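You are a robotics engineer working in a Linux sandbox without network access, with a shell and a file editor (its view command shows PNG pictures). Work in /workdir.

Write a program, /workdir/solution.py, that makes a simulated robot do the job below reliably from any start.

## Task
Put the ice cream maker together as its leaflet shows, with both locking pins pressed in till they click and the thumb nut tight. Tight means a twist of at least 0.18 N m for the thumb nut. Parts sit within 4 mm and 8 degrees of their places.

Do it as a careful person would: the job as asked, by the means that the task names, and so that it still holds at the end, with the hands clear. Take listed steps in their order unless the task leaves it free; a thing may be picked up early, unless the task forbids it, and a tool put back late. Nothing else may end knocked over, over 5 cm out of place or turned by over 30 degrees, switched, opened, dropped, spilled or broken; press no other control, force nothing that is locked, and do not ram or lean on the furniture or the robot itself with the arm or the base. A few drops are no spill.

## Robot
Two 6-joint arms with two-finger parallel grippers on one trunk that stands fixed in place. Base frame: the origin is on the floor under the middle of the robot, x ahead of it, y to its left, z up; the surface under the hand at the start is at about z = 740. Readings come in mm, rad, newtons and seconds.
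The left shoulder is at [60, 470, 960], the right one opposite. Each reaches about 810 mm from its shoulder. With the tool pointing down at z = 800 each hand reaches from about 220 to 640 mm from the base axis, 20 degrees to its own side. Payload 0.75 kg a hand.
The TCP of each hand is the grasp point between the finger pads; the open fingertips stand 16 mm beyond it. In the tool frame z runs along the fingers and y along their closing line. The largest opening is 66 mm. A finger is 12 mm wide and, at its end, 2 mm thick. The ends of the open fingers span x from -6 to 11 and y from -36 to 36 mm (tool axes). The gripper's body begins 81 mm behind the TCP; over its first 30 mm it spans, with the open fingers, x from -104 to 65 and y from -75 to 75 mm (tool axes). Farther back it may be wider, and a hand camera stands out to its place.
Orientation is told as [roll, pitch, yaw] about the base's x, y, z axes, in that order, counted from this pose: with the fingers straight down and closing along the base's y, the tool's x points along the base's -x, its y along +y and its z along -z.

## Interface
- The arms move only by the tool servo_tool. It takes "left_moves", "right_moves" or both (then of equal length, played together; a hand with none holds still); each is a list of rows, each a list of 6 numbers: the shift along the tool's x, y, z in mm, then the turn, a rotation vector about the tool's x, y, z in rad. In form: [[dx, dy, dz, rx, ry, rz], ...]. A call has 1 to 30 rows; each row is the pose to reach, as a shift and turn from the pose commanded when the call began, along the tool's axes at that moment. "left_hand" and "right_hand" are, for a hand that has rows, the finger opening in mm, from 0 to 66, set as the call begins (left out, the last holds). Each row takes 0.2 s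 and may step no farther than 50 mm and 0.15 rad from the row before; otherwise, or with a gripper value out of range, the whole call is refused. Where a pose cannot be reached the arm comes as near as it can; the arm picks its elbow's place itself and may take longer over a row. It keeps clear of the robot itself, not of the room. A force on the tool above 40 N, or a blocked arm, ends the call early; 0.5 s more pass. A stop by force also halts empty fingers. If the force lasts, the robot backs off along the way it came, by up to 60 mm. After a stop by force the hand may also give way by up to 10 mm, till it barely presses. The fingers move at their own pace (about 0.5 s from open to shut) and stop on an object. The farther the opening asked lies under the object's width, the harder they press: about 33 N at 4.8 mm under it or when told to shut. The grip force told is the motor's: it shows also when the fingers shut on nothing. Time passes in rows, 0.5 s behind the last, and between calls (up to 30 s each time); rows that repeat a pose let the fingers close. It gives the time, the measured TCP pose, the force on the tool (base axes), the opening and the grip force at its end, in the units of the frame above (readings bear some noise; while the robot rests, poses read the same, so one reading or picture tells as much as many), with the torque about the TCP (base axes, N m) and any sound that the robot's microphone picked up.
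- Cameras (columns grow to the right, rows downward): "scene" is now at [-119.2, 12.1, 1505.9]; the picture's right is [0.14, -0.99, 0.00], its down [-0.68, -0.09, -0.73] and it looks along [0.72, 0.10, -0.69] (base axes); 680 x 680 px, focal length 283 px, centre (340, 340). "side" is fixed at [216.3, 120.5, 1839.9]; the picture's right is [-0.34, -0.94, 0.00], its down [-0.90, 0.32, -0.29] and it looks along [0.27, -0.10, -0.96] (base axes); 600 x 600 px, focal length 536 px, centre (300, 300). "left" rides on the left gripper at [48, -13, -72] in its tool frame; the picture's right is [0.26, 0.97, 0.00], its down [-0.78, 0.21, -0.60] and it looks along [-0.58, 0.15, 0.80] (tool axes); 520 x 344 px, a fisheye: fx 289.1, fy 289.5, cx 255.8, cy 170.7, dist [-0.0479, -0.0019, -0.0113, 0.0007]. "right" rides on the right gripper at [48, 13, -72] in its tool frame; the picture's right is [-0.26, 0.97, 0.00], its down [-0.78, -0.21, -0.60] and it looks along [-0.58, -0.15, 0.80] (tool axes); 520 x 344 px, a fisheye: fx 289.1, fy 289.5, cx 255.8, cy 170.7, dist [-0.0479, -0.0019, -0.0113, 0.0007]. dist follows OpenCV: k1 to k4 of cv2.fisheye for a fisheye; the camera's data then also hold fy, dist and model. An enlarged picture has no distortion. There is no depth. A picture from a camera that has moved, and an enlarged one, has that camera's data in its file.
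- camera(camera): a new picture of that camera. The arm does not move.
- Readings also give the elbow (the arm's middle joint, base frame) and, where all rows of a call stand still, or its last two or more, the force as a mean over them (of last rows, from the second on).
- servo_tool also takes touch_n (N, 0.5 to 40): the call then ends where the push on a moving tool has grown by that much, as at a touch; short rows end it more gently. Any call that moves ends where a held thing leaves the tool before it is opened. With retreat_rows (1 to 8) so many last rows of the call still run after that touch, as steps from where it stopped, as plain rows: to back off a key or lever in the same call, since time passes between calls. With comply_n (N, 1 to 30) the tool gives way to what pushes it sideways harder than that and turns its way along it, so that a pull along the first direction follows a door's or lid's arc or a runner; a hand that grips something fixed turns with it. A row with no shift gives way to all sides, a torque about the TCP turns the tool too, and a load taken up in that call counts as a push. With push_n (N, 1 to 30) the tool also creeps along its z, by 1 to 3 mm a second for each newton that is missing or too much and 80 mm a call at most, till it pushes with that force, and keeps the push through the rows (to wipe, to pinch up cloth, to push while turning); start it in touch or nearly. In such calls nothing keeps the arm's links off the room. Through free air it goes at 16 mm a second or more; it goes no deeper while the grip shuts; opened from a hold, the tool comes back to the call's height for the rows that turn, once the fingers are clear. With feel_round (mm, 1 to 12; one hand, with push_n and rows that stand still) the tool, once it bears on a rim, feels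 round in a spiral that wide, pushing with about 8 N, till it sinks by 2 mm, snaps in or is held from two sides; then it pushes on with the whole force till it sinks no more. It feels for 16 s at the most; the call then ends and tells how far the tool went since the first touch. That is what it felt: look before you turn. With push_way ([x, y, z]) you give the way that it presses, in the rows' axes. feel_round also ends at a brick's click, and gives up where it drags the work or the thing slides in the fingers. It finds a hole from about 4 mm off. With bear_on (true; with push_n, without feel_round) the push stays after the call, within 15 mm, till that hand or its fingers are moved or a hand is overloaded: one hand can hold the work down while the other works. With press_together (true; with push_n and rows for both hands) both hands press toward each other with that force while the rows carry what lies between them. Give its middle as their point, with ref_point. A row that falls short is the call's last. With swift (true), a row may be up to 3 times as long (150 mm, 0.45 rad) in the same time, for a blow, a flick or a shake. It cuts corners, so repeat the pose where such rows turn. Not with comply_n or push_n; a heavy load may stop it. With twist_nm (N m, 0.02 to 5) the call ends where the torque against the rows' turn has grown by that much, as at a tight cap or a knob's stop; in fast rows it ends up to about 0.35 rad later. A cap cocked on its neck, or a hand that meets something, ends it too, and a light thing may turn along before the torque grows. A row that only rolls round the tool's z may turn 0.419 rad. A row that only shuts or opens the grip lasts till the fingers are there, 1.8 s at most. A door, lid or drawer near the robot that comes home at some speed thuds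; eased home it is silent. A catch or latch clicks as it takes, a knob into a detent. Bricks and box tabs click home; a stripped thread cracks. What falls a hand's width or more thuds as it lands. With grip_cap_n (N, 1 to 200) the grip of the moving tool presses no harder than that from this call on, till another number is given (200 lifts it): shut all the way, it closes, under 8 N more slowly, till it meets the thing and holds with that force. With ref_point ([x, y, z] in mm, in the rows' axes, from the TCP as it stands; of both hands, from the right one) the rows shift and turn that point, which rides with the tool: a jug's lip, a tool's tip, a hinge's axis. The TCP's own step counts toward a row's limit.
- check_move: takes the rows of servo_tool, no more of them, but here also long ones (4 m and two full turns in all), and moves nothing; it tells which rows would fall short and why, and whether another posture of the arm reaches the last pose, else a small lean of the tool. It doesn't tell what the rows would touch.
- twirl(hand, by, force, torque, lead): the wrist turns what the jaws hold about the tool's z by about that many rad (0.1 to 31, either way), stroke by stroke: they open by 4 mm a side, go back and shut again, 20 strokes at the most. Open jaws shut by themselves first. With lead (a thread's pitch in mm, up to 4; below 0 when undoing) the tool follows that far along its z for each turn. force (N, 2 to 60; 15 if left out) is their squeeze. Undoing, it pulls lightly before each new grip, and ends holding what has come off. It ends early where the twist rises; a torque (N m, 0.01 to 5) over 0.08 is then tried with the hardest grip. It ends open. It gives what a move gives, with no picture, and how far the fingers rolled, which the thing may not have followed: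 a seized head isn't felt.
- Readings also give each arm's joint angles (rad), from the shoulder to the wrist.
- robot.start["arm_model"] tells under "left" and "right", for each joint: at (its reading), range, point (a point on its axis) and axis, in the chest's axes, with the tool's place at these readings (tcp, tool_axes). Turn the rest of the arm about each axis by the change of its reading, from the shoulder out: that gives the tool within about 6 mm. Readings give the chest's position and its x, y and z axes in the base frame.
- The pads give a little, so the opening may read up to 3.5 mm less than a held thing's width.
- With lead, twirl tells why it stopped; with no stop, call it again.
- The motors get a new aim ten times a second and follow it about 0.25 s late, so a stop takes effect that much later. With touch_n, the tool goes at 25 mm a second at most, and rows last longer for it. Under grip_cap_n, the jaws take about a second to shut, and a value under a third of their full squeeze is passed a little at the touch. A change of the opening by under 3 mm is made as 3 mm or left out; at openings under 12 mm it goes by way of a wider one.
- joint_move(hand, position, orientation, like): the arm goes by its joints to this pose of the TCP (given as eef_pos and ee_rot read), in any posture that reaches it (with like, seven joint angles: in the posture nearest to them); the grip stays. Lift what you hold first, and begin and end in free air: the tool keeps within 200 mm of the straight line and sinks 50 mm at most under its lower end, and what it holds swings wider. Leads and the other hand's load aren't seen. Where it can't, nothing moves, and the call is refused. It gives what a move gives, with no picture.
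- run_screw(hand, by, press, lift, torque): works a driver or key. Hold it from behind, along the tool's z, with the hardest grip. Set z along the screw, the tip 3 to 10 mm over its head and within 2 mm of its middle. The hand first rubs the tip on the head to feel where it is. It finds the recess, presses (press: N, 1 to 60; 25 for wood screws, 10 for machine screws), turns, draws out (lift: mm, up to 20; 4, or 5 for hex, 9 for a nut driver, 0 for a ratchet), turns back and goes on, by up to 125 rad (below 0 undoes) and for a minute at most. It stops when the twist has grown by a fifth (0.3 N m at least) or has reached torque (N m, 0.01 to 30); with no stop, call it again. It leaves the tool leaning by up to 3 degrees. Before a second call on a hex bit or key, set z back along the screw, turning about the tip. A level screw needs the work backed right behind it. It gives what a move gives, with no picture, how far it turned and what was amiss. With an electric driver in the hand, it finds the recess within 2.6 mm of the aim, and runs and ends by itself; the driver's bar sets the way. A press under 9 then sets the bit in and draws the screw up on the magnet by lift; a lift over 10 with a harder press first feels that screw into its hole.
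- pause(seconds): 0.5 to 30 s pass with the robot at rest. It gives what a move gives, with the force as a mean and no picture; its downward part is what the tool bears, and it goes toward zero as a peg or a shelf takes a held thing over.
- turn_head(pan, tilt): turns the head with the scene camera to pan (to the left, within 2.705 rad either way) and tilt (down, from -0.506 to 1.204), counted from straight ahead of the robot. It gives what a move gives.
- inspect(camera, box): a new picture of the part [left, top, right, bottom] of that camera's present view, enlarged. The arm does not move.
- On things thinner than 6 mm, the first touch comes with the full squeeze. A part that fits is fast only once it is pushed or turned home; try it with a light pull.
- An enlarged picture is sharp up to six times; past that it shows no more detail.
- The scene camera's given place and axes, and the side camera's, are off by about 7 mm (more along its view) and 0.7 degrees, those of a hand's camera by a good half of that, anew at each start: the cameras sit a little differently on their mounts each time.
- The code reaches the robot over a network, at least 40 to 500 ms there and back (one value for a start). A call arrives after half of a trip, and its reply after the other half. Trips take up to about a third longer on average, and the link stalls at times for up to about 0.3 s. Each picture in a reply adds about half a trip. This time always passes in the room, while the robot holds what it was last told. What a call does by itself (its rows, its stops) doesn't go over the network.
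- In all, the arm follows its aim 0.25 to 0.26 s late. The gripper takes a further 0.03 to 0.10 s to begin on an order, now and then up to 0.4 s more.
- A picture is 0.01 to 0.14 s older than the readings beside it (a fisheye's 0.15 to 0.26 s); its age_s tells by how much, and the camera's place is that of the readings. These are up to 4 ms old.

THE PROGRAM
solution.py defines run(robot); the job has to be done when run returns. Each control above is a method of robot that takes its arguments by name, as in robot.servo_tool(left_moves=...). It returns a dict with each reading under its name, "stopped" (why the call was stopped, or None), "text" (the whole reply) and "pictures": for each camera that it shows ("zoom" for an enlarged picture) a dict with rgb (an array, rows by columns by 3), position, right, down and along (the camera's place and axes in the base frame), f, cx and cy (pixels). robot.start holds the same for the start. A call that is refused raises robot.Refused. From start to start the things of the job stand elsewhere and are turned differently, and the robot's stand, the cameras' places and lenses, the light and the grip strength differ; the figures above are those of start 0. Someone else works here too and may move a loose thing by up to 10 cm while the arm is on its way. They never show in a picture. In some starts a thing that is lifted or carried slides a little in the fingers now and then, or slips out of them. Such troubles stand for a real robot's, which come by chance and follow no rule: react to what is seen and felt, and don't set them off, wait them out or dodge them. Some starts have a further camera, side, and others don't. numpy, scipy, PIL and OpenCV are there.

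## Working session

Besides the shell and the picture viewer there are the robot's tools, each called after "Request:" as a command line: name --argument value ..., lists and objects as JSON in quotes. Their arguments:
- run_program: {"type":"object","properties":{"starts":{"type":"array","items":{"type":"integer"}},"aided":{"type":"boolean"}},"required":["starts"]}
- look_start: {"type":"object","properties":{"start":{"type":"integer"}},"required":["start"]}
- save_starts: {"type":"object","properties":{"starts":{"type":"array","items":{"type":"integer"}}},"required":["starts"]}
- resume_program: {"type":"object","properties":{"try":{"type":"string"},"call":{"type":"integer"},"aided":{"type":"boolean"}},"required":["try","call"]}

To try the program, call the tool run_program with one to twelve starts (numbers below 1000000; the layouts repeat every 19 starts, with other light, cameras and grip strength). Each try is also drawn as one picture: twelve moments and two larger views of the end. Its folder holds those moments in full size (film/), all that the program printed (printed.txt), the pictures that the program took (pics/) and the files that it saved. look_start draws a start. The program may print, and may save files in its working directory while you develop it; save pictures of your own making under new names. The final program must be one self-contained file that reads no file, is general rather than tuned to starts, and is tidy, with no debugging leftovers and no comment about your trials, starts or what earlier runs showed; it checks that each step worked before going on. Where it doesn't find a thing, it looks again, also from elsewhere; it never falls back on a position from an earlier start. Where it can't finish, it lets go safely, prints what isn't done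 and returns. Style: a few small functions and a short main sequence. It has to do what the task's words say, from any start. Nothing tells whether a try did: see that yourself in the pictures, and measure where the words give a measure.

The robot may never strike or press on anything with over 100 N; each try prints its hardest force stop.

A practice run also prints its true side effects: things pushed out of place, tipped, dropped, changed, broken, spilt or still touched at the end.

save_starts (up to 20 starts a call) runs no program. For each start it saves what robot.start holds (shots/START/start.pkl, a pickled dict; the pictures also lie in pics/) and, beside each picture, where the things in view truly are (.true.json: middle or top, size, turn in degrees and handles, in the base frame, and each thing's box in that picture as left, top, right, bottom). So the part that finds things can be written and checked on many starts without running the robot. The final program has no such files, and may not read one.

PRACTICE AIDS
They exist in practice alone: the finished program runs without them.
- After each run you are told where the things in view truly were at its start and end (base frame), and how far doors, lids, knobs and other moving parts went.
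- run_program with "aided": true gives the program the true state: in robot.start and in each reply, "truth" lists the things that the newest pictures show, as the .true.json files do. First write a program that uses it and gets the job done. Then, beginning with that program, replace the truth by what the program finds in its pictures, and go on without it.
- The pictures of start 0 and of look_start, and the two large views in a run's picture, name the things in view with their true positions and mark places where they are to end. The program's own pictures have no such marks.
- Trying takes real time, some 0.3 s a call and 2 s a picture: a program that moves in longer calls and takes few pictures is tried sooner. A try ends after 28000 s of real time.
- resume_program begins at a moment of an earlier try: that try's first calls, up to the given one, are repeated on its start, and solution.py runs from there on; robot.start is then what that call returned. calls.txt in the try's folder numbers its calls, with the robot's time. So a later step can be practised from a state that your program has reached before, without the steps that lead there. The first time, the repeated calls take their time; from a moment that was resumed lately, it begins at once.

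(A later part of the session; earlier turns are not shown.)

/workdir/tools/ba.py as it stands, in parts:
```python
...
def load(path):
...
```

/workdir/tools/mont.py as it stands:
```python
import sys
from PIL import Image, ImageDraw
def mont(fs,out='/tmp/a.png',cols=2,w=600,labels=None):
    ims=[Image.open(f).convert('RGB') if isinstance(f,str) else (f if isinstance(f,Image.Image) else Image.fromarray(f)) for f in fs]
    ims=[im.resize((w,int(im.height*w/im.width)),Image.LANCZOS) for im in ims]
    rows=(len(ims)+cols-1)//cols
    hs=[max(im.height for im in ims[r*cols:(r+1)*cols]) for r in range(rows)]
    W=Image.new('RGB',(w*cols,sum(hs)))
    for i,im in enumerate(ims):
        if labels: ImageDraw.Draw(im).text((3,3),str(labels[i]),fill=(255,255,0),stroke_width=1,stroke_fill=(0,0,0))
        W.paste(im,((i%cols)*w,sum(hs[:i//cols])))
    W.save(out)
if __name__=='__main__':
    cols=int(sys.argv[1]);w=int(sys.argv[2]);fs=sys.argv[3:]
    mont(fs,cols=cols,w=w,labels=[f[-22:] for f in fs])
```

```bash
cd /workdir && python3 - <<'E'
import pickle,numpy as np
np.set_printoptions(precision=2,suppress=True,linewidth=200,sign=' ',floatmode='fixed')
q0,D=pickle.load(open('runs/009_start22/d.pkl','rb'));print(q0)
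for tag,c,q,ja,F,M,t in D:
    a=np.array(ja)[[0,1,3,4,5,6]]
    print('%-13s'%tag,'q',np.degrees(q-q0),'lag',np.degrees(a-c[-1]),np.round(F).astype(int).tolist())
E
python3 tools/mont.py 4 450 runs/007_start22/v0{21,25,27,29,13,18,36,38}.jpg
```

```text
[ 1.01  0.37  1.27 -0.06  1.37  0.42]
go            q [-0.09  0.47  0.27  0.15  0.58 -0.03] lag [-0.11  0.49  0.18  0.13  0.68 -0.01] [-6, -12, -3]
ramp          q [-0.06  0.71  0.20  0.14  0.41  0.02] lag [-0.11  0.48  0.03  0.06  0.37 -0.04] [-5, -8, -1]
ramp          q [ 0.02  0.96  0.24  0.17  0.48  0.11] lag [-0.05  0.35 -0.12  0.04  0.30 -0.12] [-2, -6, 0]
ramp          q [ 0.22  1.11  0.20  0.11  0.58  0.32] lag [ 0.00  0.16 -0.27 -0.04  0.16  0.02] [1, 2, 5]
ramp          q [ 0.19  1.30  0.52  0.42  0.50  0.31] lag [-0.06  0.09 -0.07  0.12  0.03 -0.17] [2, 1, 5]
ramp          q [ 0.21  1.81  0.65  0.44  0.85  0.18] lag [-0.12  0.36 -0.17  0.04  0.23 -0.25] [-3, -5, 0]
ramp          q [ 0.30  1.91  0.98  0.44  0.87  0.34] lag [-0.06  0.06  0.20 -0.03 -0.02 -0.22] [2, 3, 6]
ramp          q [ 0.38  2.04  1.69  0.41  0.55  0.46] lag [-0.07 -0.01  0.68  0.01 -0.38 -0.19] [-1, -3, 3]
ramp          q [ 0.51  2.43  1.88  0.48  0.56  0.48] lag [ 0.10  0.09  0.70 -0.07 -0.51 -0.22] [-3, -6, 0]
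ramp          q [ 0.55  2.58  2.02  0.71  0.55  0.88] lag [ 0.04 -0.03  0.55  0.03 -0.54  0.05] [1, 1, 4]
ramp          q [ 0.59  3.10  2.06  0.73  1.00  0.80] lag [-0.02  0.18  0.52 -0.05 -0.27 -0.04] [-2, -3, 1]
ramp          q [ 0.61  3.14  2.03  0.67  1.14  0.83] lag [ 0.04  0.48  0.67  0.03 -0.02  0.05] [-3, -5, -1]
ramp          q [ 0.61  3.16  1.95  0.68  1.19  0.83] lag [ 0.10  0.78  0.82  0.10  0.12  0.13] [-5, -9, -4]
ramp          q [ 0.59  3.12  1.97  0.63  0.85  0.83] lag [ 0.16  1.08  0.85  0.06 -0.04  0.21] [-2, -2, -1]
ramp          q [ 0.60  3.11  1.94  0.61  0.85  0.84] lag [ 0.22  1.38  1.00  0.14  0.10  0.29] [0, -1, -3]
ramp          q [ 0.47  3.10  1.90  0.52  0.68  0.73] lag [ 0.17  1.57  1.15  0.16  0.00  0.26] [-4, -4, -4]
ramp          q [ 0.34  3.08  1.76  0.39  0.13  0.63] lag [ 0.11  1.87  1.13  0.12 -0.38  0.23] [3, 6, -2]
ramp          q [ 0.30  3.02  1.37  0.40  0.33  0.58] lag [ 0.17  2.17  0.88  0.19 -0.01  0.31] [-3, -4, -6]
ramp          q [ 0.17  2.98  1.23  0.32  0.21  0.01] lag [ 0.06  2.35  0.91  0.15  0.01 -0.18] [3, 6, -3]
ramp          q [ 0.19  2.93  0.93  0.15  0.20  0.05] lag [ 0.12  2.65  0.78  0.11  0.14 -0.10] [-1, -2, -6]
ramp          q [-0.02  2.61  0.85  0.16  0.16 -0.11] lag [-0.05  2.55  0.81  0.19  0.16 -0.13] [1, 4, -6]
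ramp          q [-0.05  2.07  0.83  0.05 -0.11 -0.14] lag [ 0.01  2.45  0.96  0.09  0.13 -0.05] [3, 6, -3]
ramp          q [-0.09  1.80  0.62 -0.03  0.02 -0.19] lag [ 0.01  2.35  1.00  0.17  0.15 -0.08] [-1, -1, -6]
ramp          q [-0.14  1.63  0.49 -0.11 -0.45 -0.23] lag [ 0.07  2.59  0.98  0.13 -0.00  0.00] [2, 4, -3]
ramp          q [-0.38  1.21  0.33 -0.13 -0.55 -0.37] lag [-0.21  2.49  0.78  0.20  0.13 -0.09] [3, 6, -3]
ramp          q [-0.39  1.23  0.23 -0.16 -0.52 -0.38] lag [-0.16  2.19  0.63  0.01 -0.12 -0.17] [4, 6, -1]
ramp          q [-0.27  1.18  0.29 -0.22 -0.63 -0.25] lag [-0.10  1.78  0.48 -0.06 -0.25 -0.19] [2, 3, -2]
ramp          q [-0.04  1.22  0.23 -0.10 -0.28 -0.05] lag [ 0.01  1.48  0.33 -0.02 -0.10  0.07] [1, 0, -3]
ramp          q [-0.04  1.20  0.23  0.09  0.03 -0.04] lag [-0.05  1.18  0.18  0.13  0.11 -0.13] [-4, -4, -4]
ramp          q [-0.01  1.21  0.23  0.02  0.18  0.06] lag [-0.11  0.88  0.03  0.06  0.03 -0.21] [2, 0, 1]
ramp          q [ 0.01  1.18  0.51  0.19  0.17  0.06] lag [-0.05  0.58  0.23 -0.02  0.01 -0.18] [2, 2, 2]
ramp          q [ 0.03  1.19  0.77  0.38  0.18  0.06] lag [-0.11  0.39  0.25  0.08 -0.24 -0.26] [2, 4, 5]
ramp          q [ 0.10  1.40  0.77  0.34  0.19  0.08] lag [-0.17  0.26  0.21  0.12 -0.26 -0.29] [-2, -5, 1]
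ramp          q [ 0.21  2.02  0.92  0.41  0.70  0.09] lag [-0.12  0.65  0.06  0.04  0.23 -0.37] [-5, -11, -2]
ramp          q [ 0.31  2.19  0.85  0.45  0.70  0.19] lag [-0.01  0.35  0.03 -0.03 -0.13 -0.22] [3, 4, 6]
speed1        q [-0.96  0.75 -1.15 -1.52 -1.15 -0.75] lag [ 0.59  2.78  0.92  0.03  0.29  0.68] [0, 0, -5]
stay          q [-0.99  0.63 -1.11 -1.49 -1.33 -0.79] lag [ 0.48  2.66  0.81  0.03  0.29  0.68] [0, 1, -6]
speed1        q [ 1.33  2.41  1.22  1.43  1.47  1.20] lag [-0.12  0.49 -0.79  0.01 -0.02 -0.31] [2, 2, 4]
stay          q [ 1.36  2.52  1.24  1.55  1.59  1.20] lag [-0.12  0.55 -0.79  0.12  0.21 -0.31] [0, 1, 4]
speed2        q [-1.18  1.23 -1.60 -1.48 -1.20 -0.97] lag [ 0.25  3.29  0.29  0.03  0.40  0.34] [1, 0, -6]
stay          q [-1.22  1.16 -1.74 -1.49 -1.23 -1.13] lag [ 0.25  3.29  0.12  0.03  0.40  0.34] [0, 1, -4]
speed2        q [ 1.44  2.58  1.59  1.52  0.87  1.31] lag [-0.06  0.55 -0.27  0.01 -0.71 -0.31] [1, 1, 3]
stay          q [ 1.53  2.54  1.92  1.54  0.78  1.34] lag [ 0.06  0.55 -0.10  0.12 -0.71 -0.14] [1, 0, 4]
speed4        q [-1.16  0.63 -1.00 -1.41 -1.23 -1.07] lag [ 0.36  2.66  0.92  0.03  0.40  0.45] [0, 1, -6]
stay          q [-1.13  0.46 -1.17 -1.51 -1.28 -1.05] lag [ 0.36  2.49  0.92  0.03  0.17  0.45] [4, 6, -2]
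speed4        q [ 1.36  1.87  2.12  1.39  1.31  1.30] lag [-0.12 -0.14  0.13 -0.11 -0.19 -0.25] [-1, -3, 1]
stay          q [ 1.39  2.11  2.17  1.49  1.68  1.65] lag [-0.12  0.15  0.13 -0.11  0.27  0.09] [-3, -7, -1]
speed8        q [-1.37  0.98 -1.93 -1.42 -1.08 -1.60] lag [ 0.08  2.95  0.12  0.08  0.46 -0.23] [-2, -1, -6]
stay          q [-1.45  0.87 -1.86 -1.33 -1.20 -1.77] lag [ 0.08  2.95  0.01  0.08  0.46 -0.23] [3, 4, -3]
speed8        q [ 1.49  2.32  1.70  1.29  1.33  1.28] lag [-0.06  0.38 -0.38 -0.17 -0.02 -0.25] [1, 2, 4]
stay          q [ 1.54  2.37  1.81  1.28  1.43  1.33] lag [ 0.06  0.38 -0.21 -0.17 -0.02 -0.25] [1, 2, 4]
speed16       q [-1.20  0.44 -1.14 -1.42 -1.33 -1.02] lag [ 0.25  2.49  0.81  0.08  0.29  0.45] [4, 6, -3]
stay          q [-1.21  0.47 -1.27 -1.43 -1.21 -0.93] lag [ 0.25  2.49  0.81  0.08  0.29  0.45] [4, 6, -2]
speed16       q [ 1.56  1.98  2.48  1.28  0.90  1.36] lag [ 0.06 -0.02  0.47 -0.17 -0.59 -0.25] [2, 3, 5]
stay          q [ 1.63  1.99  2.56  1.31  0.91  1.71] lag [ 0.06 -0.02  0.59 -0.17 -0.59  0.15] [0, -1, 1]
away          q [-0.48 -1.31 -1.09 -0.85 -1.61 -0.70] lag [ 0.29  2.66  0.92  0.21  0.30  0.34] [0, 0, -6]
dither1.0_8   q [-0.19  1.18  0.51  0.09  0.02 -0.18] lag [-0.22  1.18  0.53  0.13  0.11 -0.24] [-4, -6, -4]
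away          q [ 0.50  4.41  1.61  0.83  1.86  0.85] lag [-0.33  0.50 -0.38 -0.07  0.08 -0.25] [2, 3, 4]
dither1.0_8   q [ 0.07  1.40  0.52  0.14  0.08 -0.09] lag [ 0.07  1.46  0.53  0.13  0.11 -0.01] [1, 2, -1]
away          q [-0.60 -1.40 -1.26 -0.88 -1.58 -1.00] lag [ 0.18  2.66  0.69  0.21  0.36 -0.06] [0, 0, -6]
dither0.7_8   q [-0.05  0.78  0.56  0.00 -0.03  0.08] lag [-0.05  0.78  0.58  0.02 -0.01 -0.01] [-2, -2, 0]
away          q [ 0.91  3.74  2.84  0.91  0.95  1.22] lag [ 0.07 -0.25  0.82 -0.07 -0.72  0.09] [2, 2, 4]
dither0.7_8   q [ 0.02  2.15  0.51  0.02  0.08  0.04] lag [-0.05  2.15  0.53  0.02  0.11 -0.01] [1, 1, -4]
away          q [-0.80 -1.11 -2.10 -0.71 -1.04 -1.21] lag [-0.05  2.88 -0.11  0.33  0.76 -0.12] [-1, -2, -7]
dither0.7_14  q [ 0.21  0.86  0.12 -0.00  0.09  0.26] lag [ 0.18  0.89  0.13  0.02  0.16  0.16] [-3, -5, -2]
away          q [ 0.73  4.11  1.83  0.81  1.64  0.92] lag [-0.05  0.16 -0.21 -0.18 -0.09 -0.25] [1, 2, 3]
dither0.7_14  q [-0.12  2.40  0.01  0.19  0.13 -0.09] lag [-0.11  2.38  0.01  0.13  0.16 -0.01] [6, 9, -1]
away          q [-0.45 -0.93 -1.85 -0.83 -1.10 -0.59] lag [ 0.35  3.06  0.18  0.21  0.70  0.34] [0, 0, -7]
dither1.2_14  q [ 0.19  1.15  0.08  0.03  0.20  0.31] lag [ 0.18  1.18  0.01  0.13  0.28  0.27] [-2, -1, -1]
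away          q [ 0.87  4.09  1.73  0.73  1.87  1.29] lag [ 0.07  0.10 -0.27 -0.30  0.08  0.15] [2, 1, 4]
dither1.2_14  q [-0.06  1.42  0.27  0.05  0.11 -0.10] lag [-0.05  1.46  0.18  0.13  0.28 -0.24] [-4, -5, -4]
```

View /tmp/a.png

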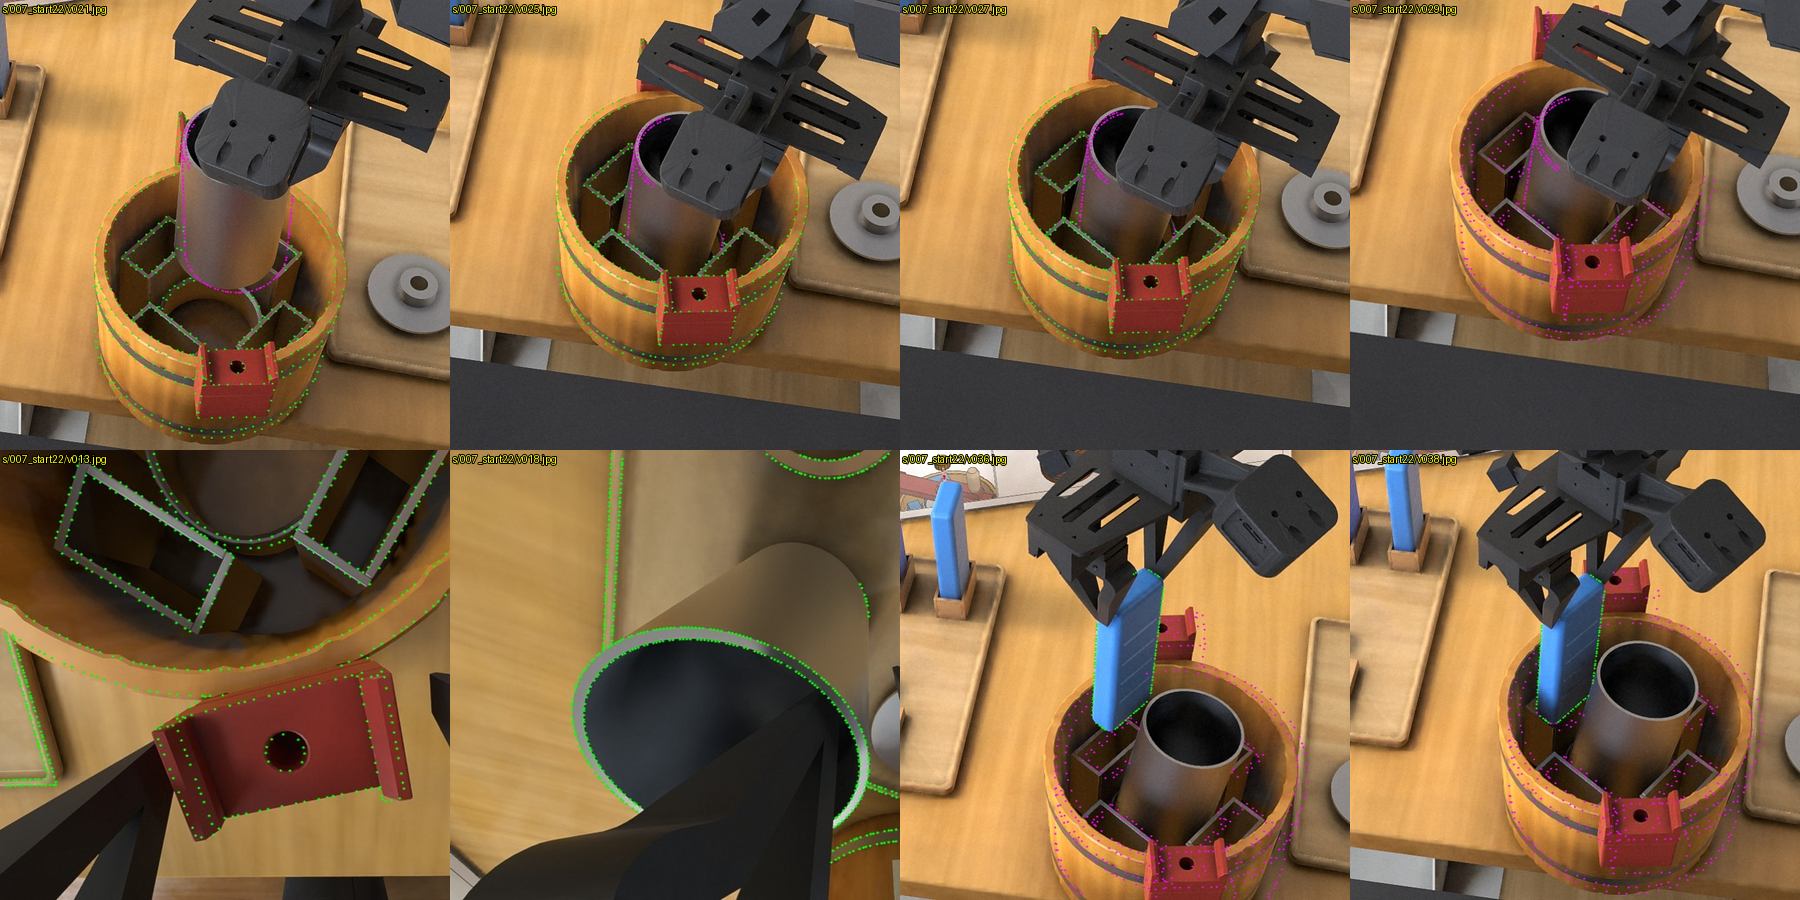

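```bash
cd /workdir && ls && wc -l src/*.py tools/*.py && cat src/a_geometry.py src/b_shapes.py
```

```text
ba5.pkl
e1.py
e2.py
old
pics
runs
shots
sol.py
solution.py
src
start0
t1.py
t2.py
tools
   80 src/a_geometry.py
  190 src/b_shapes.py
  160 src/c_pictures.py
   80 src/d_belief.py
  173 src/e_arm.py
  230 src/f_bench.py
  202 src/g_steps.py
   84 tools/ba.py
   64 tools/base.py
    5 tools/build.py
   17 tools/dbg.py
   79 tools/dev.py
  108 tools/eng.py
   17 tools/kin.py
   53 tools/models.py
   15 tools/mont.py
 1557 total
"""Puts the ice cream maker together.

Parts are found by fitting their shapes to the edges in enlarged pictures. One Kalman filter holds
the poses of all parts and the errors of the arms and cameras. Lengths are in mm, angles in rad,
poses are 4 x 4 matrices, and a small change of pose is a shift followed by a rotation vector.
"""
import itertools

import cv2
import numpy as np
from numpy.linalg import inv, norm
from scipy.spatial.transform import Rotation

X, Y, Z = range(3)
DEG = np.pi / 180
EYE = np.eye(4)
TABLE = 740
rng = np.random.default_rng(1)


class Trouble(Exception):
    """A step did not work."""


# ---------------------------------------------------------------- geometry

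def exp(change):
    change = np.asarray(change, float)
    pose = np.tile(EYE, change.shape[:-1] + (1, 1))
    turns = Rotation.from_rotvec(change[..., 3:].reshape(-1, 3))
    pose[..., :3, :3] = turns.as_matrix().reshape(change.shape[:-1] + (3, 3))
    pose[..., :3, 3] = change[..., :3]
    return pose


def log(pose):
    return np.r_[pose[:3, 3], Rotation.from_matrix(pose[:3, :3]).as_rotvec()]


def shift(x=0, y=0, z=0):
    pose = EYE.copy()
    pose[:3, 3] = x, y, z
    return pose


def turn(axis, angle):
    pose = np.tile(EYE, np.shape(angle) + (1, 1))
    i, j = (axis + 1) % 3, (axis + 2) % 3
    pose[..., i, i] = pose[..., j, j] = np.cos(angle)
    pose[..., j, i], pose[..., i, j] = np.sin(angle), -np.sin(angle)
    return pose


def along(pose, vectors):
    return vectors @ np.swapaxes(pose[..., :3, :3], -1, -2)


def at(pose, points):
    points = np.asarray(points, float)
    return along(pose, points) + (pose[..., None, :3, 3] if points.ndim > 1 else pose[..., :3, 3])


def unit(vectors):
    return vectors / (norm(vectors, axis=-1, keepdims=True) + 1e-12)


def adjoint(pose):
    """Takes a small change from a pose's own axes to those it is given in."""
    R = pose[:3, :3]
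    return np.block([[R, np.cross(pose[:3, 3], R.T).T], [0 * R, R]])


def spread(mm, degrees):
    return np.r_[np.broadcast_to(mm, 3), np.broadcast_to(degrees, 3) * DEG]


def circle(count):
    return np.arange(count) * 2 * np.pi / count


# ---------------------------------------------------------------- shapes

EDGE_STEP = 0.7
CUBE = np.array(list(itertools.product((0, 1), repeat=3)))


def edge(points, tangents, face_a, face_b, radius=0):
    """Rows of point, tangent, the normals of the two faces that meet there, and rounding radius."""
    columns = np.broadcast_arrays(points, tangents, face_a, face_b)
    return np.c_[np.hstack(columns), np.full(len(points), radius)]


def straight_edge(start, end, *faces):
    count = int(norm(end - start) / EDGE_STEP) + 1
    return edge(np.linspace(start, end, count + 2)[1:-1], unit(end - start), *faces)


def ring(radius, z, count, centre=(0, 0)):
    angles = circle(count)
    return np.c_[radius * np.cos(angles), radius * np.sin(angles), np.full(count, z)] + [*centre, 0]


class Solid:
    """The space behind some planes, and within an upright cylinder if given, less a hole."""

    def __init__(self, planes, skin, edges, disc=None, rounding=0):
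        self.planes, self.skin, self.edges = np.array(planes, float), skin, edges
        self.disc, self.rounding, self.hole = disc, rounding, None

    def distance(self, points):
        gap = (points @ self.planes[:, :3].T - self.planes[:, 3]).max(-1)
        if self.disc:
            gap = np.maximum(gap, norm(points[..., :2] - self.disc[:2], axis=-1) - self.disc[2])
        return np.maximum(gap, -self.hole.distance(points)) if self.hole else gap

    def span(self, eye, rays, grow):
        rate = rays @ self.planes[:, :3].T + 1e-12
        cut = (self.planes[:, 3] + grow - self.planes[:, :3] @ eye) / rate
        enter, leave = np.where(rate < 0, cut, 0).max(1), np.where(rate > 0, cut, 1).min(1)
        if self.disc:
            off, length = eye[:2] - self.disc[:2], (rays[:, :2] ** 2).sum(1) + 1e-12
            middle = -rays[:, :2] @ off / length
            half = np.sqrt(np.maximum(middle ** 2 - (off @ off - (self.disc[2] + grow) ** 2) / length, 0))
            enter, leave = np.maximum(enter, middle - half), np.minimum(leave, middle + half)
        return np.maximum(enter, 0), np.minimum(leave, 1)

    def hides(self, eye, points):
        enter, leave = self.span(eye, points - eye, -0.2 - 0.42 * self.rounding)
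        if not self.hole:
            return enter < leave
        hole_enter, hole_leave = self.hole.span(eye, points - eye, 0.2)
        return (enter < leave) & ((hole_enter > enter) | (hole_leave < leave))


def hexahedron(corners, lines="btv", rounding=0, grain=10):
    """A solid from 8 corners in CUBE's order; lines picks its bottom, top and vertical edges."""
    corners, planes, edges = np.array(corners, float), {}, []
    for axis, side in itertools.product(range(3), (0, 1)):
        face = corners[CUBE[:, axis] == side]
        normal = unit(np.cross(face[3] - face[0], face[2] - face[1]))
        normal *= np.sign(normal @ (face.mean(0) - corners.mean(0)))
        planes[axis, side] = np.r_[normal, (face @ normal).max() + rounding]
    for (i, a), (j, b) in itertools.combinations(planes, 2):
        if i != j and ("bt"[b] if j == Z else "v") in lines:
            ends = corners[(CUBE[:, i] == a) & (CUBE[:, j] == b)]
            edges.append(straight_edge(*ends, planes[i, a][:3], planes[j, b][:3], rounding))
    steps = [np.linspace(0, 1, 2 + int(norm(corners[k] - corners[0]) / grain)) for k in (4, 2, 1)]
    lattice = np.array([p for p in itertools.product(*steps) if min(p) == 0 or max(p) == 1])
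    skin = np.where(CUBE, lattice[:, None], 1 - lattice[:, None]).prod(2) @ corners
    skin += rounding * np.sign(skin - corners.mean(0)) * ((lattice == 0) | (lattice == 1))
    return Solid(list(planes.values()), skin, edges, rounding=rounding)


def block(low, high, pose=EYE, lines="btv", rounding=0, grain=10):
    corners = np.where(CUBE, np.subtract(high, rounding), np.add(low, rounding))
    return hexahedron(at(pose, corners), lines, rounding, grain)


def tube(radius, bottom, top, centre=(0, 0), lines="btv"):
    edges, up = [], np.eye(3)[Z]
    out = ring(1, 0, int(2 * np.pi * radius / EDGE_STEP))
    for key, z, face in (("b", bottom, -up), ("t", top, up)):
        if key in lines:
            edges.append(edge(radius * out + [*centre, z], np.cross(up, out), out, face))
    for side in ring(1, 0, 4) if "v" in lines else ():
        edges.append(straight_edge(np.r_[centre, bottom], np.r_[centre, top], side, np.cross(up, side), radius))
    levels = np.linspace(bottom, top, 2 + int((top - bottom) / 15))
    skin = np.vstack([ring(radius, z, 8 + int(radius / 2), centre) for z in levels])
    return Solid([[0, 0, -1, -bottom], [0, 0, 1, top]], skin, edges, (*centre, radius))


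def hollow(solid, hole):
    """Cuts an upright hole through a solid."""
    solid.hole, solid.edges = hole, solid.edges + hole.edges
    hole.planes[abs(hole.planes[:, Z]) > 0.9, 3] += 1000
    return solid


def pipe(radius, bore, bottom, top, centre=(0, 0), lines="btv"):
    return hollow(tube(radius, bottom, top, centre, lines), tube(bore, bottom, top, centre, "t"))


def well(x, y, wall, bottom, top, pose=EYE, lines="t"):
    return hollow(block([-x - wall, -y - wall, bottom], [x + wall, y + wall, top], pose, lines),
                  block([-x, -y, bottom], [x, y, top], pose, "t"))


class Shape:
    """Some solids, and spots within them that show a colour."""

    def __init__(self, solids, colour=None, spots=()):
        self.solids, self.colour, self.spots = solids, colour, np.array(spots, float)
        self.skin = np.vstack([solid.skin for solid in solids])
        self.edges = np.vstack([np.zeros((0, 13))] + [rows for solid in solids for rows in solid.edges])
        self.rank = np.arange(len(self.edges)) * 0.618034 % 1
        self.low, self.high = self.skin.min(0), self.skin.max(0)
        self.middle, self.radius = (self.low + self.high) / 2, norm(self.high - self.low) / 2

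    def distance(self, points):
        return np.min([solid.distance(points) for solid in self.solids], 0)

    def hides(self, eye, points):
        hidden = np.zeros(len(points), bool)
        near = norm(np.cross(unit(points - eye), self.middle - eye), axis=1) < self.radius
        if near.any():
            hidden[near] = np.any([solid.hides(eye, points[near]) for solid in self.solids], 0)
        return hidden


FLOOR, SEAT, HOLE_X = 10, 148.3, 100
ENDS = turn(Z, circle(2))
POCKETS = turn(Z, circle(4) + np.pi / 4) @ shift(56) @ turn(Z, np.pi / 2)

TUB = Shape(
    [pipe(88.6, 81.8, 0, 125.5, lines="tv"), pipe(41, 38, FLOOR, 41.5, lines="t"),
     hollow(tube(89.2, 21.6, 31.9, lines="bt"), tube(85, 0, 1, lines="")),
     hollow(tube(89.2, 96, 106.5, lines="bt"), tube(85, 0, 1, lines=""))]
    + [well(24.2, 11.3, 3.2, FLOOR, 85.5, pocket) for pocket in POCKETS]
    + [hollow(block([86.9, -23.1, 102], [112.5, 23.1, SEAT], end), tube(4.3, 0, SEAT, at(end, [HOLE_X, 0, 0])[:2], "t"))
       for end in ENDS]
    + [block([86.9, y, SEAT], [112.5, y + 4.6, 156], end, "tv") for end in ENDS for y in (-23.1, 18.5)],
    "red", [[x, y, 140] for x in (-100, 100) for y in (-13, 13)])
PACK = Shape([block([-23, -10, 0], [23, 10, 125], rounding=4.8)],
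             "blue", [[x, 0, z] for x in (-17, 17) for z in (10, 45, 80, 115)])
CAN = Shape([pipe(36, 33.6, 0, 115)], "grey", ring(22, 115, 6))
DASHER = Shape(
    [tube(5.8, 0, 149.4, lines="tv"), block([-3.9, -3.9, 149.4], [3.9, 3.9, 159.4], lines="tv"),
     tube(2.6, 159.4, 171, lines="tv"), block([-1.9, -24, 41], [1.9, 24, 55])]
    + [block([x, -1.9, 14], [x + 9, 1.9, 84.5], lines="v") for x in (-32, 23)]
    + [block([-32, -1.9, z], [32, 1.9, z + height], turn(Z, yaw))
       for z, height in ((0, 14), (84.5, 12)) for yaw in (0, np.pi / 2)],
    "grey", [*ring(25, 91, 4), [-27, 0, 60], [27, 0, 60]])
LID = Shape([pipe(38.2, 6.8, 5.5, 8.6, lines="bt"), pipe(15, 6.8, 8.6, 22), pipe(33, 6.8, 0, 5.5, lines="")],
            "grey", ring(28, 8, 6))
BAR = Shape(
    [hollow(block([a, -17.4, 0], [b, 17.4, 11.7], lines=""), tube(radius, 0, 11.7, (x, 0), "t"))
     for a, b, x, radius in ((-111.8, -30, -HOLE_X, 4.8), (-30, 30, 0, 6.3), (30, 111.8, HOLE_X, 4.8))]
    + [hollow(block([-111.8, -17.4, 0], [111.8, 17.4, 11.7]), block([-110, -16, 0], [110, 16, 1], lines="")),
       pipe(16.9, 6.3, 11.7, 18)],
    "red", [[x, y, 8] for x in (-85, -45, 45, 85) for y in (-10, 10)])
PIN = Shape([tube(3.1, 0, 26.1, lines="bv"), tube(10.3, 26.1, 39, lines="bv"), tube(7.7, 39, 42, lines="t")],
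            "black", ring(5, 34, 4))
CRANK = Shape(
    [hollow(block([-10.4, -9.7, 0], [68.3, 9.7, 11.6]), block([-4.3, -4.3, 0], [4.3, 4.3, 11.6], lines="t")),
     tube(11.4, 16, 52, (57.4, 0), "v"), tube(8, 52, 58, (57.4, 0), "t")],
    "red", [[x, 0, 8] for x in (10, 22, 34)])
NUT = Shape([pipe(13.4, 3, 5.6, 17), pipe(8, 3, 0, 5.6, lines="")], "brass", ring(8, 15, 5))
TRAY = [well(126, 126, 4, 0, 11), block([-126, -126, 0], [126, 126, 6], lines="", grain=130)]
PACK_TRAY = Shape(
    TRAY + [well(24.2, 11.2, 3, 6, 30.8, shift(84.5, y), "tv") for y in (-90, -30, 30, 90)]
    + [pipe(9.8, 4.5, 6, 29.7, (-5.5, y), "tv") for y in (0, 70)]
    + [block([-115.5, y - 3.8, 6], [-55.5, y + 3.8, 15.6], lines="t") for y in (-70, 70)])
CAN_TRAY = Shape(TRAY + [pipe(38.5, 33.2, 6, 25, (65.3, -59.7), "tv")])


def taper(levels, side, lines, grain):
    """A stretch of finger between two cross-sections, each z, x from, x to, y from, y to."""
    corners = [[levels[k][1 + i], side * levels[k][3 + j], levels[k][0]] for i, j, k in CUBE]
    return hexahedron(corners, lines, grain=grain)


TIP, KNUCKLE, ROOT = (16, -0.7, 9.1, 0, 2), (-30, -17.9, 18.4, 4.85, 22), (-56, -28, 31, 7.6, 29)
FINGERS = [Shape([taper((KNUCKLE, TIP), side, "tv", 6), taper((ROOT, KNUCKLE), side, "", 14),
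                  taper(((-75, -21, 21, 0, 29), ROOT), side, "", 20)]) for side in (-1, 1)]
PALM = Shape([block([-35, -75, -100], [20, 75, -75], lines="", grain=14),
              block([-104, -25, -135], [-35, 25, -88], lines="", grain=16),
              block([20, -35, -100], [65, 35, -78], lines="", grain=16), tube(42, -235, -100, lines="")])
FOREARM = Shape([block([-35, -35, -300], [35, 35, 0], lines="", grain=36)])
```

```bash
cd /workdir && cat src/c_pictures.py src/d_belief.py
```

```text
# ---------------------------------------------------------------- pictures

DIRECTIONS = 12


def ramp(value, start, end):
    return np.clip((value - start) / (end - start), 0, 1)


def colour_maps(rgb):
    r, g, b = np.moveaxis(cv2.GaussianBlur(rgb.astype(np.float32) + 5, (0, 0), 1), 2, 0)
    return {"blue": ramp(b / r, 1.2, 1.6),
            "red": ramp(g / r, 0.66, 0.54) * ramp(b / g, 0.6, 0.8),
            "grey": ramp(b / r, 0.68, 0.82) * ramp(b / r, 1.6, 1.35),
            "black": ramp(r, 110, 80) * ramp(b / r, 0.6, 0.8),
            "brass": ramp((g - b) / (r - b + 3), 0.5, 0.68) * ramp(b / r, 0.62, 0.45) * ramp(g / r, 1.15, 1.05)}


def edge_distances(image):
    """For each direction, how far each pixel is from an edge that faces that way."""
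    dx, dy = (cv2.Sobel(image, cv2.CV_32F, *order) / 8 for order in ((1, 0), (0, 1)))
    facing = np.arctan2(2 * (dx * dy).sum(2), (dx * dx - dy * dy).sum(2)) / 2
    strength = 1000 * np.sqrt((dx * dx + dy * dy).sum(2))
    edges = cv2.Canny(*[(strength * f(facing)).astype(np.int16) for f in (np.cos, np.sin)], 130, 260, L2gradient=True)
    others = [(edges == 0) | (np.cos(2 * facing - angle) < np.cos(32 * DEG)) for angle in circle(DIRECTIONS)]
    return np.array([cv2.distanceTransform(other.astype(np.uint8), cv2.DIST_L2, 3) for other in others])


def given_pose(picture):
    pose = shift(*picture["position"])
    axes = np.transpose([picture["right"], picture["down"], picture["along"]])
    pose[:3, :3] = Rotation.from_matrix(axes).as_matrix()
    return pose


def outline(edges, poses):
    """Edge points and tangents as a camera sees them at these poses, and which face the camera."""
    point, tangent, face_a, face_b, radius = np.split(edges, [3, 6, 9, 12], 1)
    eye = inv(poses)[..., :3, 3]
    front_a, front_b = (eye @ face.T > (point * face).sum(1) for face in (face_a, face_b))
    rounded = radius[:, 0] > 0
    out = unit(np.cross(tangent[rounded], eye[..., None, :] - point[rounded]))
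    out *= np.sign((out * (face_a + face_b)[rounded]).sum(-1, keepdims=True))
    points = at(poses, point)
    points[..., rounded, :] += along(poses, out * radius[rounded])
    return points, along(poses, tangent), np.where(rounded, front_a != front_b, front_a | front_b)


def climb(score, poses, steps, rounds=6):
    """The best pose that a random search finds, from these poses on; steps draws changes."""
    for k in range(rounds):
        best = poses[np.argsort(-score(poses, 0.7 ** k))[:max(4, len(poses) // 30)]]
        changes = exp(steps(20 * len(best)) * 0.75 ** k)
        poses = np.concatenate([best, np.repeat(best, 20, 0) @ changes])
    scores = score(poses, 0.7 ** rounds)
    return poses[scores.argmax()], scores.max()


class View:
    """An enlarged picture. Points and poses in its methods are in the camera's own axes."""

    def __init__(self, picture, camera):
        self.camera, self.rgb = camera, picture["rgb"]
        self.focus, self.centre = picture["f"], np.array([picture["cx"], picture["cy"]]) - 0.5
        self.size = np.array(self.rgb.shape[1::-1])
        self.image = cv2.GaussianBlur(np.sqrt(self.rgb.astype(np.float32) + 4), (0, 0), 1)
        self.distances, self.blockers = edge_distances(self.image), []

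    @property
    def pose(self):
        return self.camera.pose

    def pixels(self, points):
        """Where points show, and whether that is within the picture."""
        pixels = points[..., :2] / np.maximum(points[..., 2:], 1) * self.focus + self.centre
        clipped = np.clip(pixels, 3, self.size - 4)
        return clipped, (clipped == pixels).all(-1) & (points[..., Z] > 15)

    def directions(self, points, tangents):
        depth = np.maximum(points[..., 2:], 1)
        return (tangents[..., :2] - points[..., :2] / depth * tangents[..., 2:]) * self.focus / depth

    def hidden(self, points, blockers):
        hidden = np.zeros(len(points), bool)
        for shape, pose in blockers:
            hidden |= shape.hides(inv(pose)[:3, 3], at(inv(pose), points))
        return hidden

    def visible_edges(self, shape, pose, blockers, most):
        """Edge rows that show, about 5 pixels apart or else thinned to the given number."""
        points, tangents, shown = outline(shape.edges, pose)
        crowding = shape.rank / (norm(self.directions(points, tangents), axis=1) * EDGE_STEP / 5 + 1e-9)
        rows = np.flatnonzero(shown & (crowding < 1) & self.pixels(points)[1])
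        rows = rows[np.argsort(crowding[rows])][:4 * most]
        return shape.edges[rows[~self.hidden(points[rows], blockers + [(shape, pose)])][:most]]

    def agreement(self, edges, poses, blur):
        """How well each edge point lies on an edge of the picture, whether it shows, and where."""
        points, tangents, shown = outline(edges, poses)
        pixels, inside = self.pixels(points)
        way = self.directions(points, tangents)
        facing = np.rint(np.arctan2(way[..., 0], -way[..., 1]) * DIRECTIONS / np.pi).astype(int) % DIRECTIONS
        column, row = np.moveaxis(np.rint(pixels).astype(int), -1, 0)
        return 1 / (1 + (self.distances[facing, row, column] / blur) ** 2), shown & inside, points

    def nearest_edges(self, pixels, normals, reach):
        """The offset along each normal to the likeliest edge, and a weight for it."""
        offsets = np.arange(-2 * np.ceil(reach) - 2, 2 * np.ceil(reach) + 3)
        profile = 0
        for side in (-2, 0, 2):
            grid = (pixels + side * normals[:, ::-1] * [-1, 1])[:, None] + offsets[:, None] * normals[:, None]
            profile += cv2.remap(self.image, grid.astype(np.float32), None, cv2.INTER_LINEAR, None, cv2.BORDER_REPLICATE)
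        slope, offsets = norm(profile[:, 2:] - profile[:, :-2], axis=2) / 6, offsets[2:-2]
        before, here, after = slope[:, :-2], slope[:, 1:-1], slope[:, 2:]
        weights = ((here >= before) & (here > after)) * here ** 2 / (here ** 2 + 0.2 ** 2)
        best = np.arange(len(pixels)), np.argmax(weights * np.exp(-0.5 * (offsets / reach) ** 2), 1)
        bend = np.minimum((before - 2 * here + after)[best], -1e-6)
        return offsets[best[1]] + np.clip(0.5 * (before - after)[best] / bend, -0.5, 0.5), weights[best]

    def search(self, edges, pose, cover):
        """The pose, likely under this covariance, at which the edges agree best with the picture."""
        def draw(count):
            return rng.multivariate_normal(np.zeros(6), cover, count, method="eigh", check_valid="ignore")

        def score(poses, scale):
            agree, shown, _ = self.agreement(edges, poses, max(1.5, blur * scale))
            changes = inv(pose) @ poses
            changes = np.c_[changes[:, :3, 3], Rotation.from_matrix(changes[:, :3, :3]).as_rotvec()]
            return (agree * shown).mean(1) - 0.006 * (changes @ sureness * changes).sum(1)

        sureness = inv(cover)
        scatter = self.pixels(at(pose @ exp(draw(30)), edges[:, :3]))[0].std(0).mean()
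        blur, count = np.clip(scatter / 3, 1.5, 8), int(np.clip(300 * scatter, 300, 4000))
        return climb(score, pose @ exp(1.3 * draw(count)), lambda n: 0.4 * draw(n))[0]

    def fit(self, shape, expected, cover, blockers):
        """A shape's pose near the expected one: pose, information matrix and vector, and quality.

        The quality is the share of its edge points that lie on edges; None if too few would show.
        """
        edges = self.visible_edges(shape, expected, blockers, 120)
        if len(edges) < 20:
            return expected, None, None, None
        pose = self.search(edges, expected, cover)
        for reach in (3, 2, 1.5, 1.5, 1.2):
            edges = self.visible_edges(shape, pose, blockers, 400) if reach >= 2 else edges
            if len(edges) < 15:
                return expected, None, None, 0
            points, tangents, _ = outline(edges, pose)
            normals = unit(self.directions(points, tangents))[:, ::-1] * [-1, 1]
            offsets, found = self.nearest_edges(self.pixels(points)[0], normals, reach)
            pull = np.c_[normals, -(normals * points[:, :2]).sum(1) / points[:, Z]] * self.focus / points[:, 2:]
            slopes = np.c_[pull, np.cross(points, pull)] @ adjoint(pose)
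            weights = found / (1 + (offsets / reach) ** 2) ** 2 / (0.6 + len(edges) / 150)
            matrix, vector, last = slopes.T * weights @ slopes, slopes.T @ (weights * offsets), pose
            pose = pose @ exp(np.linalg.solve(matrix + inv(cover), vector + inv(cover) @ log(inv(pose) @ expected)))
        tolerance = max(1.2, 0.3 * self.focus / norm(pose[:3, 3]))
        return last, matrix, vector, np.mean((found > 0.25) & (abs(offsets) < tolerance))


# ---------------------------------------------------------------- what is known

class Belief:
    """The joint covariance of all estimates."""

    def __init__(self):
        self.cover, self.estimates = np.zeros((0, 0)), []

    def enrol(self, estimate, deviations):
        old = len(self.cover)
        self.cover = np.pad(self.cover, (0, len(deviations)))
        self.cover[old:, old:] = np.diag(np.square(deviations))
        self.estimates.append(estimate)
        return slice(old, len(self.cover))

    def relation(self, body, camera):
        """A body's pose in another's axes, and how it changes with the estimates."""
        return inv(camera.pose) @ body.pose, adjoint(inv(body.pose)) @ (body.slopes() - camera.slopes())

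    def update(self, body, camera, seen, matrix, vector):
        """Takes in a measured pose of a body, given with its information matrix and vector."""
        centred = adjoint(shift(*body.shape.middle))
        model_error = centred @ np.diag(spread(0.1, 0.1) ** 2) @ centred.T
        matrix, vector = (np.linalg.solve(np.eye(6) + matrix @ model_error, x) for x in (matrix, vector))
        done = np.zeros(len(self.cover))
        for _ in range(3):
            expected, slopes = self.relation(body, camera)
            gain = self.cover @ slopes.T @ inv(np.eye(6) + matrix @ slopes @ self.cover @ slopes.T)
            step = gain @ (vector + matrix @ (slopes @ done - log(inv(seen) @ expected))) - done
            for estimate in self.estimates:
                estimate.correct(step[estimate.slot])
            done += step
        self.cover -= gain @ matrix @ slopes @ self.cover
        self.cover = (self.cover + self.cover.T) / 2


class Body:
    """A part, hand or camera, with an uncertain pose on its parent (None is the room)."""

    def __init__(self, belief, name, shape=None, parent=None, local=EYE, deviations=np.zeros(6)):
        self.belief, self.name, self.shape, self.parent, self.local = belief, name, shape, parent, local
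        self.slot = belief.enrol(self, deviations)

    @property
    def pose(self):
        return self.parent.pose @ self.local if self.parent else self.local

    def slopes(self):
        """How the pose changes with the estimates, in the room's axes."""
        slopes = self.parent.slopes() if self.parent else np.zeros((6, len(self.belief.cover)))
        slopes[:, self.slot] += adjoint(self.pose)
        return slopes

    def correct(self, change):
        self.local = self.local @ exp(change)

    def loosen(self, deviations, about=None):
        """Allows for an unseen move, given along the axes of the pose `about`."""
        mapping = np.eye(6) if about is None else adjoint(inv(self.pose) @ about)
        self.belief.cover[self.slot, self.slot] += mapping * np.square(deviations) @ mapping.T

    def fade(self, share):
        self.belief.cover[self.slot] *= share
        self.belief.cover[:, self.slot] *= share

    def put(self, pose, parent, deviations, about=None):
        """Starts afresh at this pose."""
        self.parent, self.local = parent, inv(parent.pose) @ pose if parent else pose
        self.fade(0)
        self.loosen(deviations, about)

    def attach(self, parent):
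        """From now on it moves with this parent."""
        pose, slopes = self.pose, self.slopes() - (parent.slopes() if parent else 0)
        mapping = np.eye(len(self.belief.cover))
        mapping[self.slot] = adjoint(inv(pose)) @ slopes
        self.belief.cover = mapping @ self.belief.cover @ mapping.T
        self.parent, self.local = parent, inv(parent.pose) @ pose if parent else pose
```

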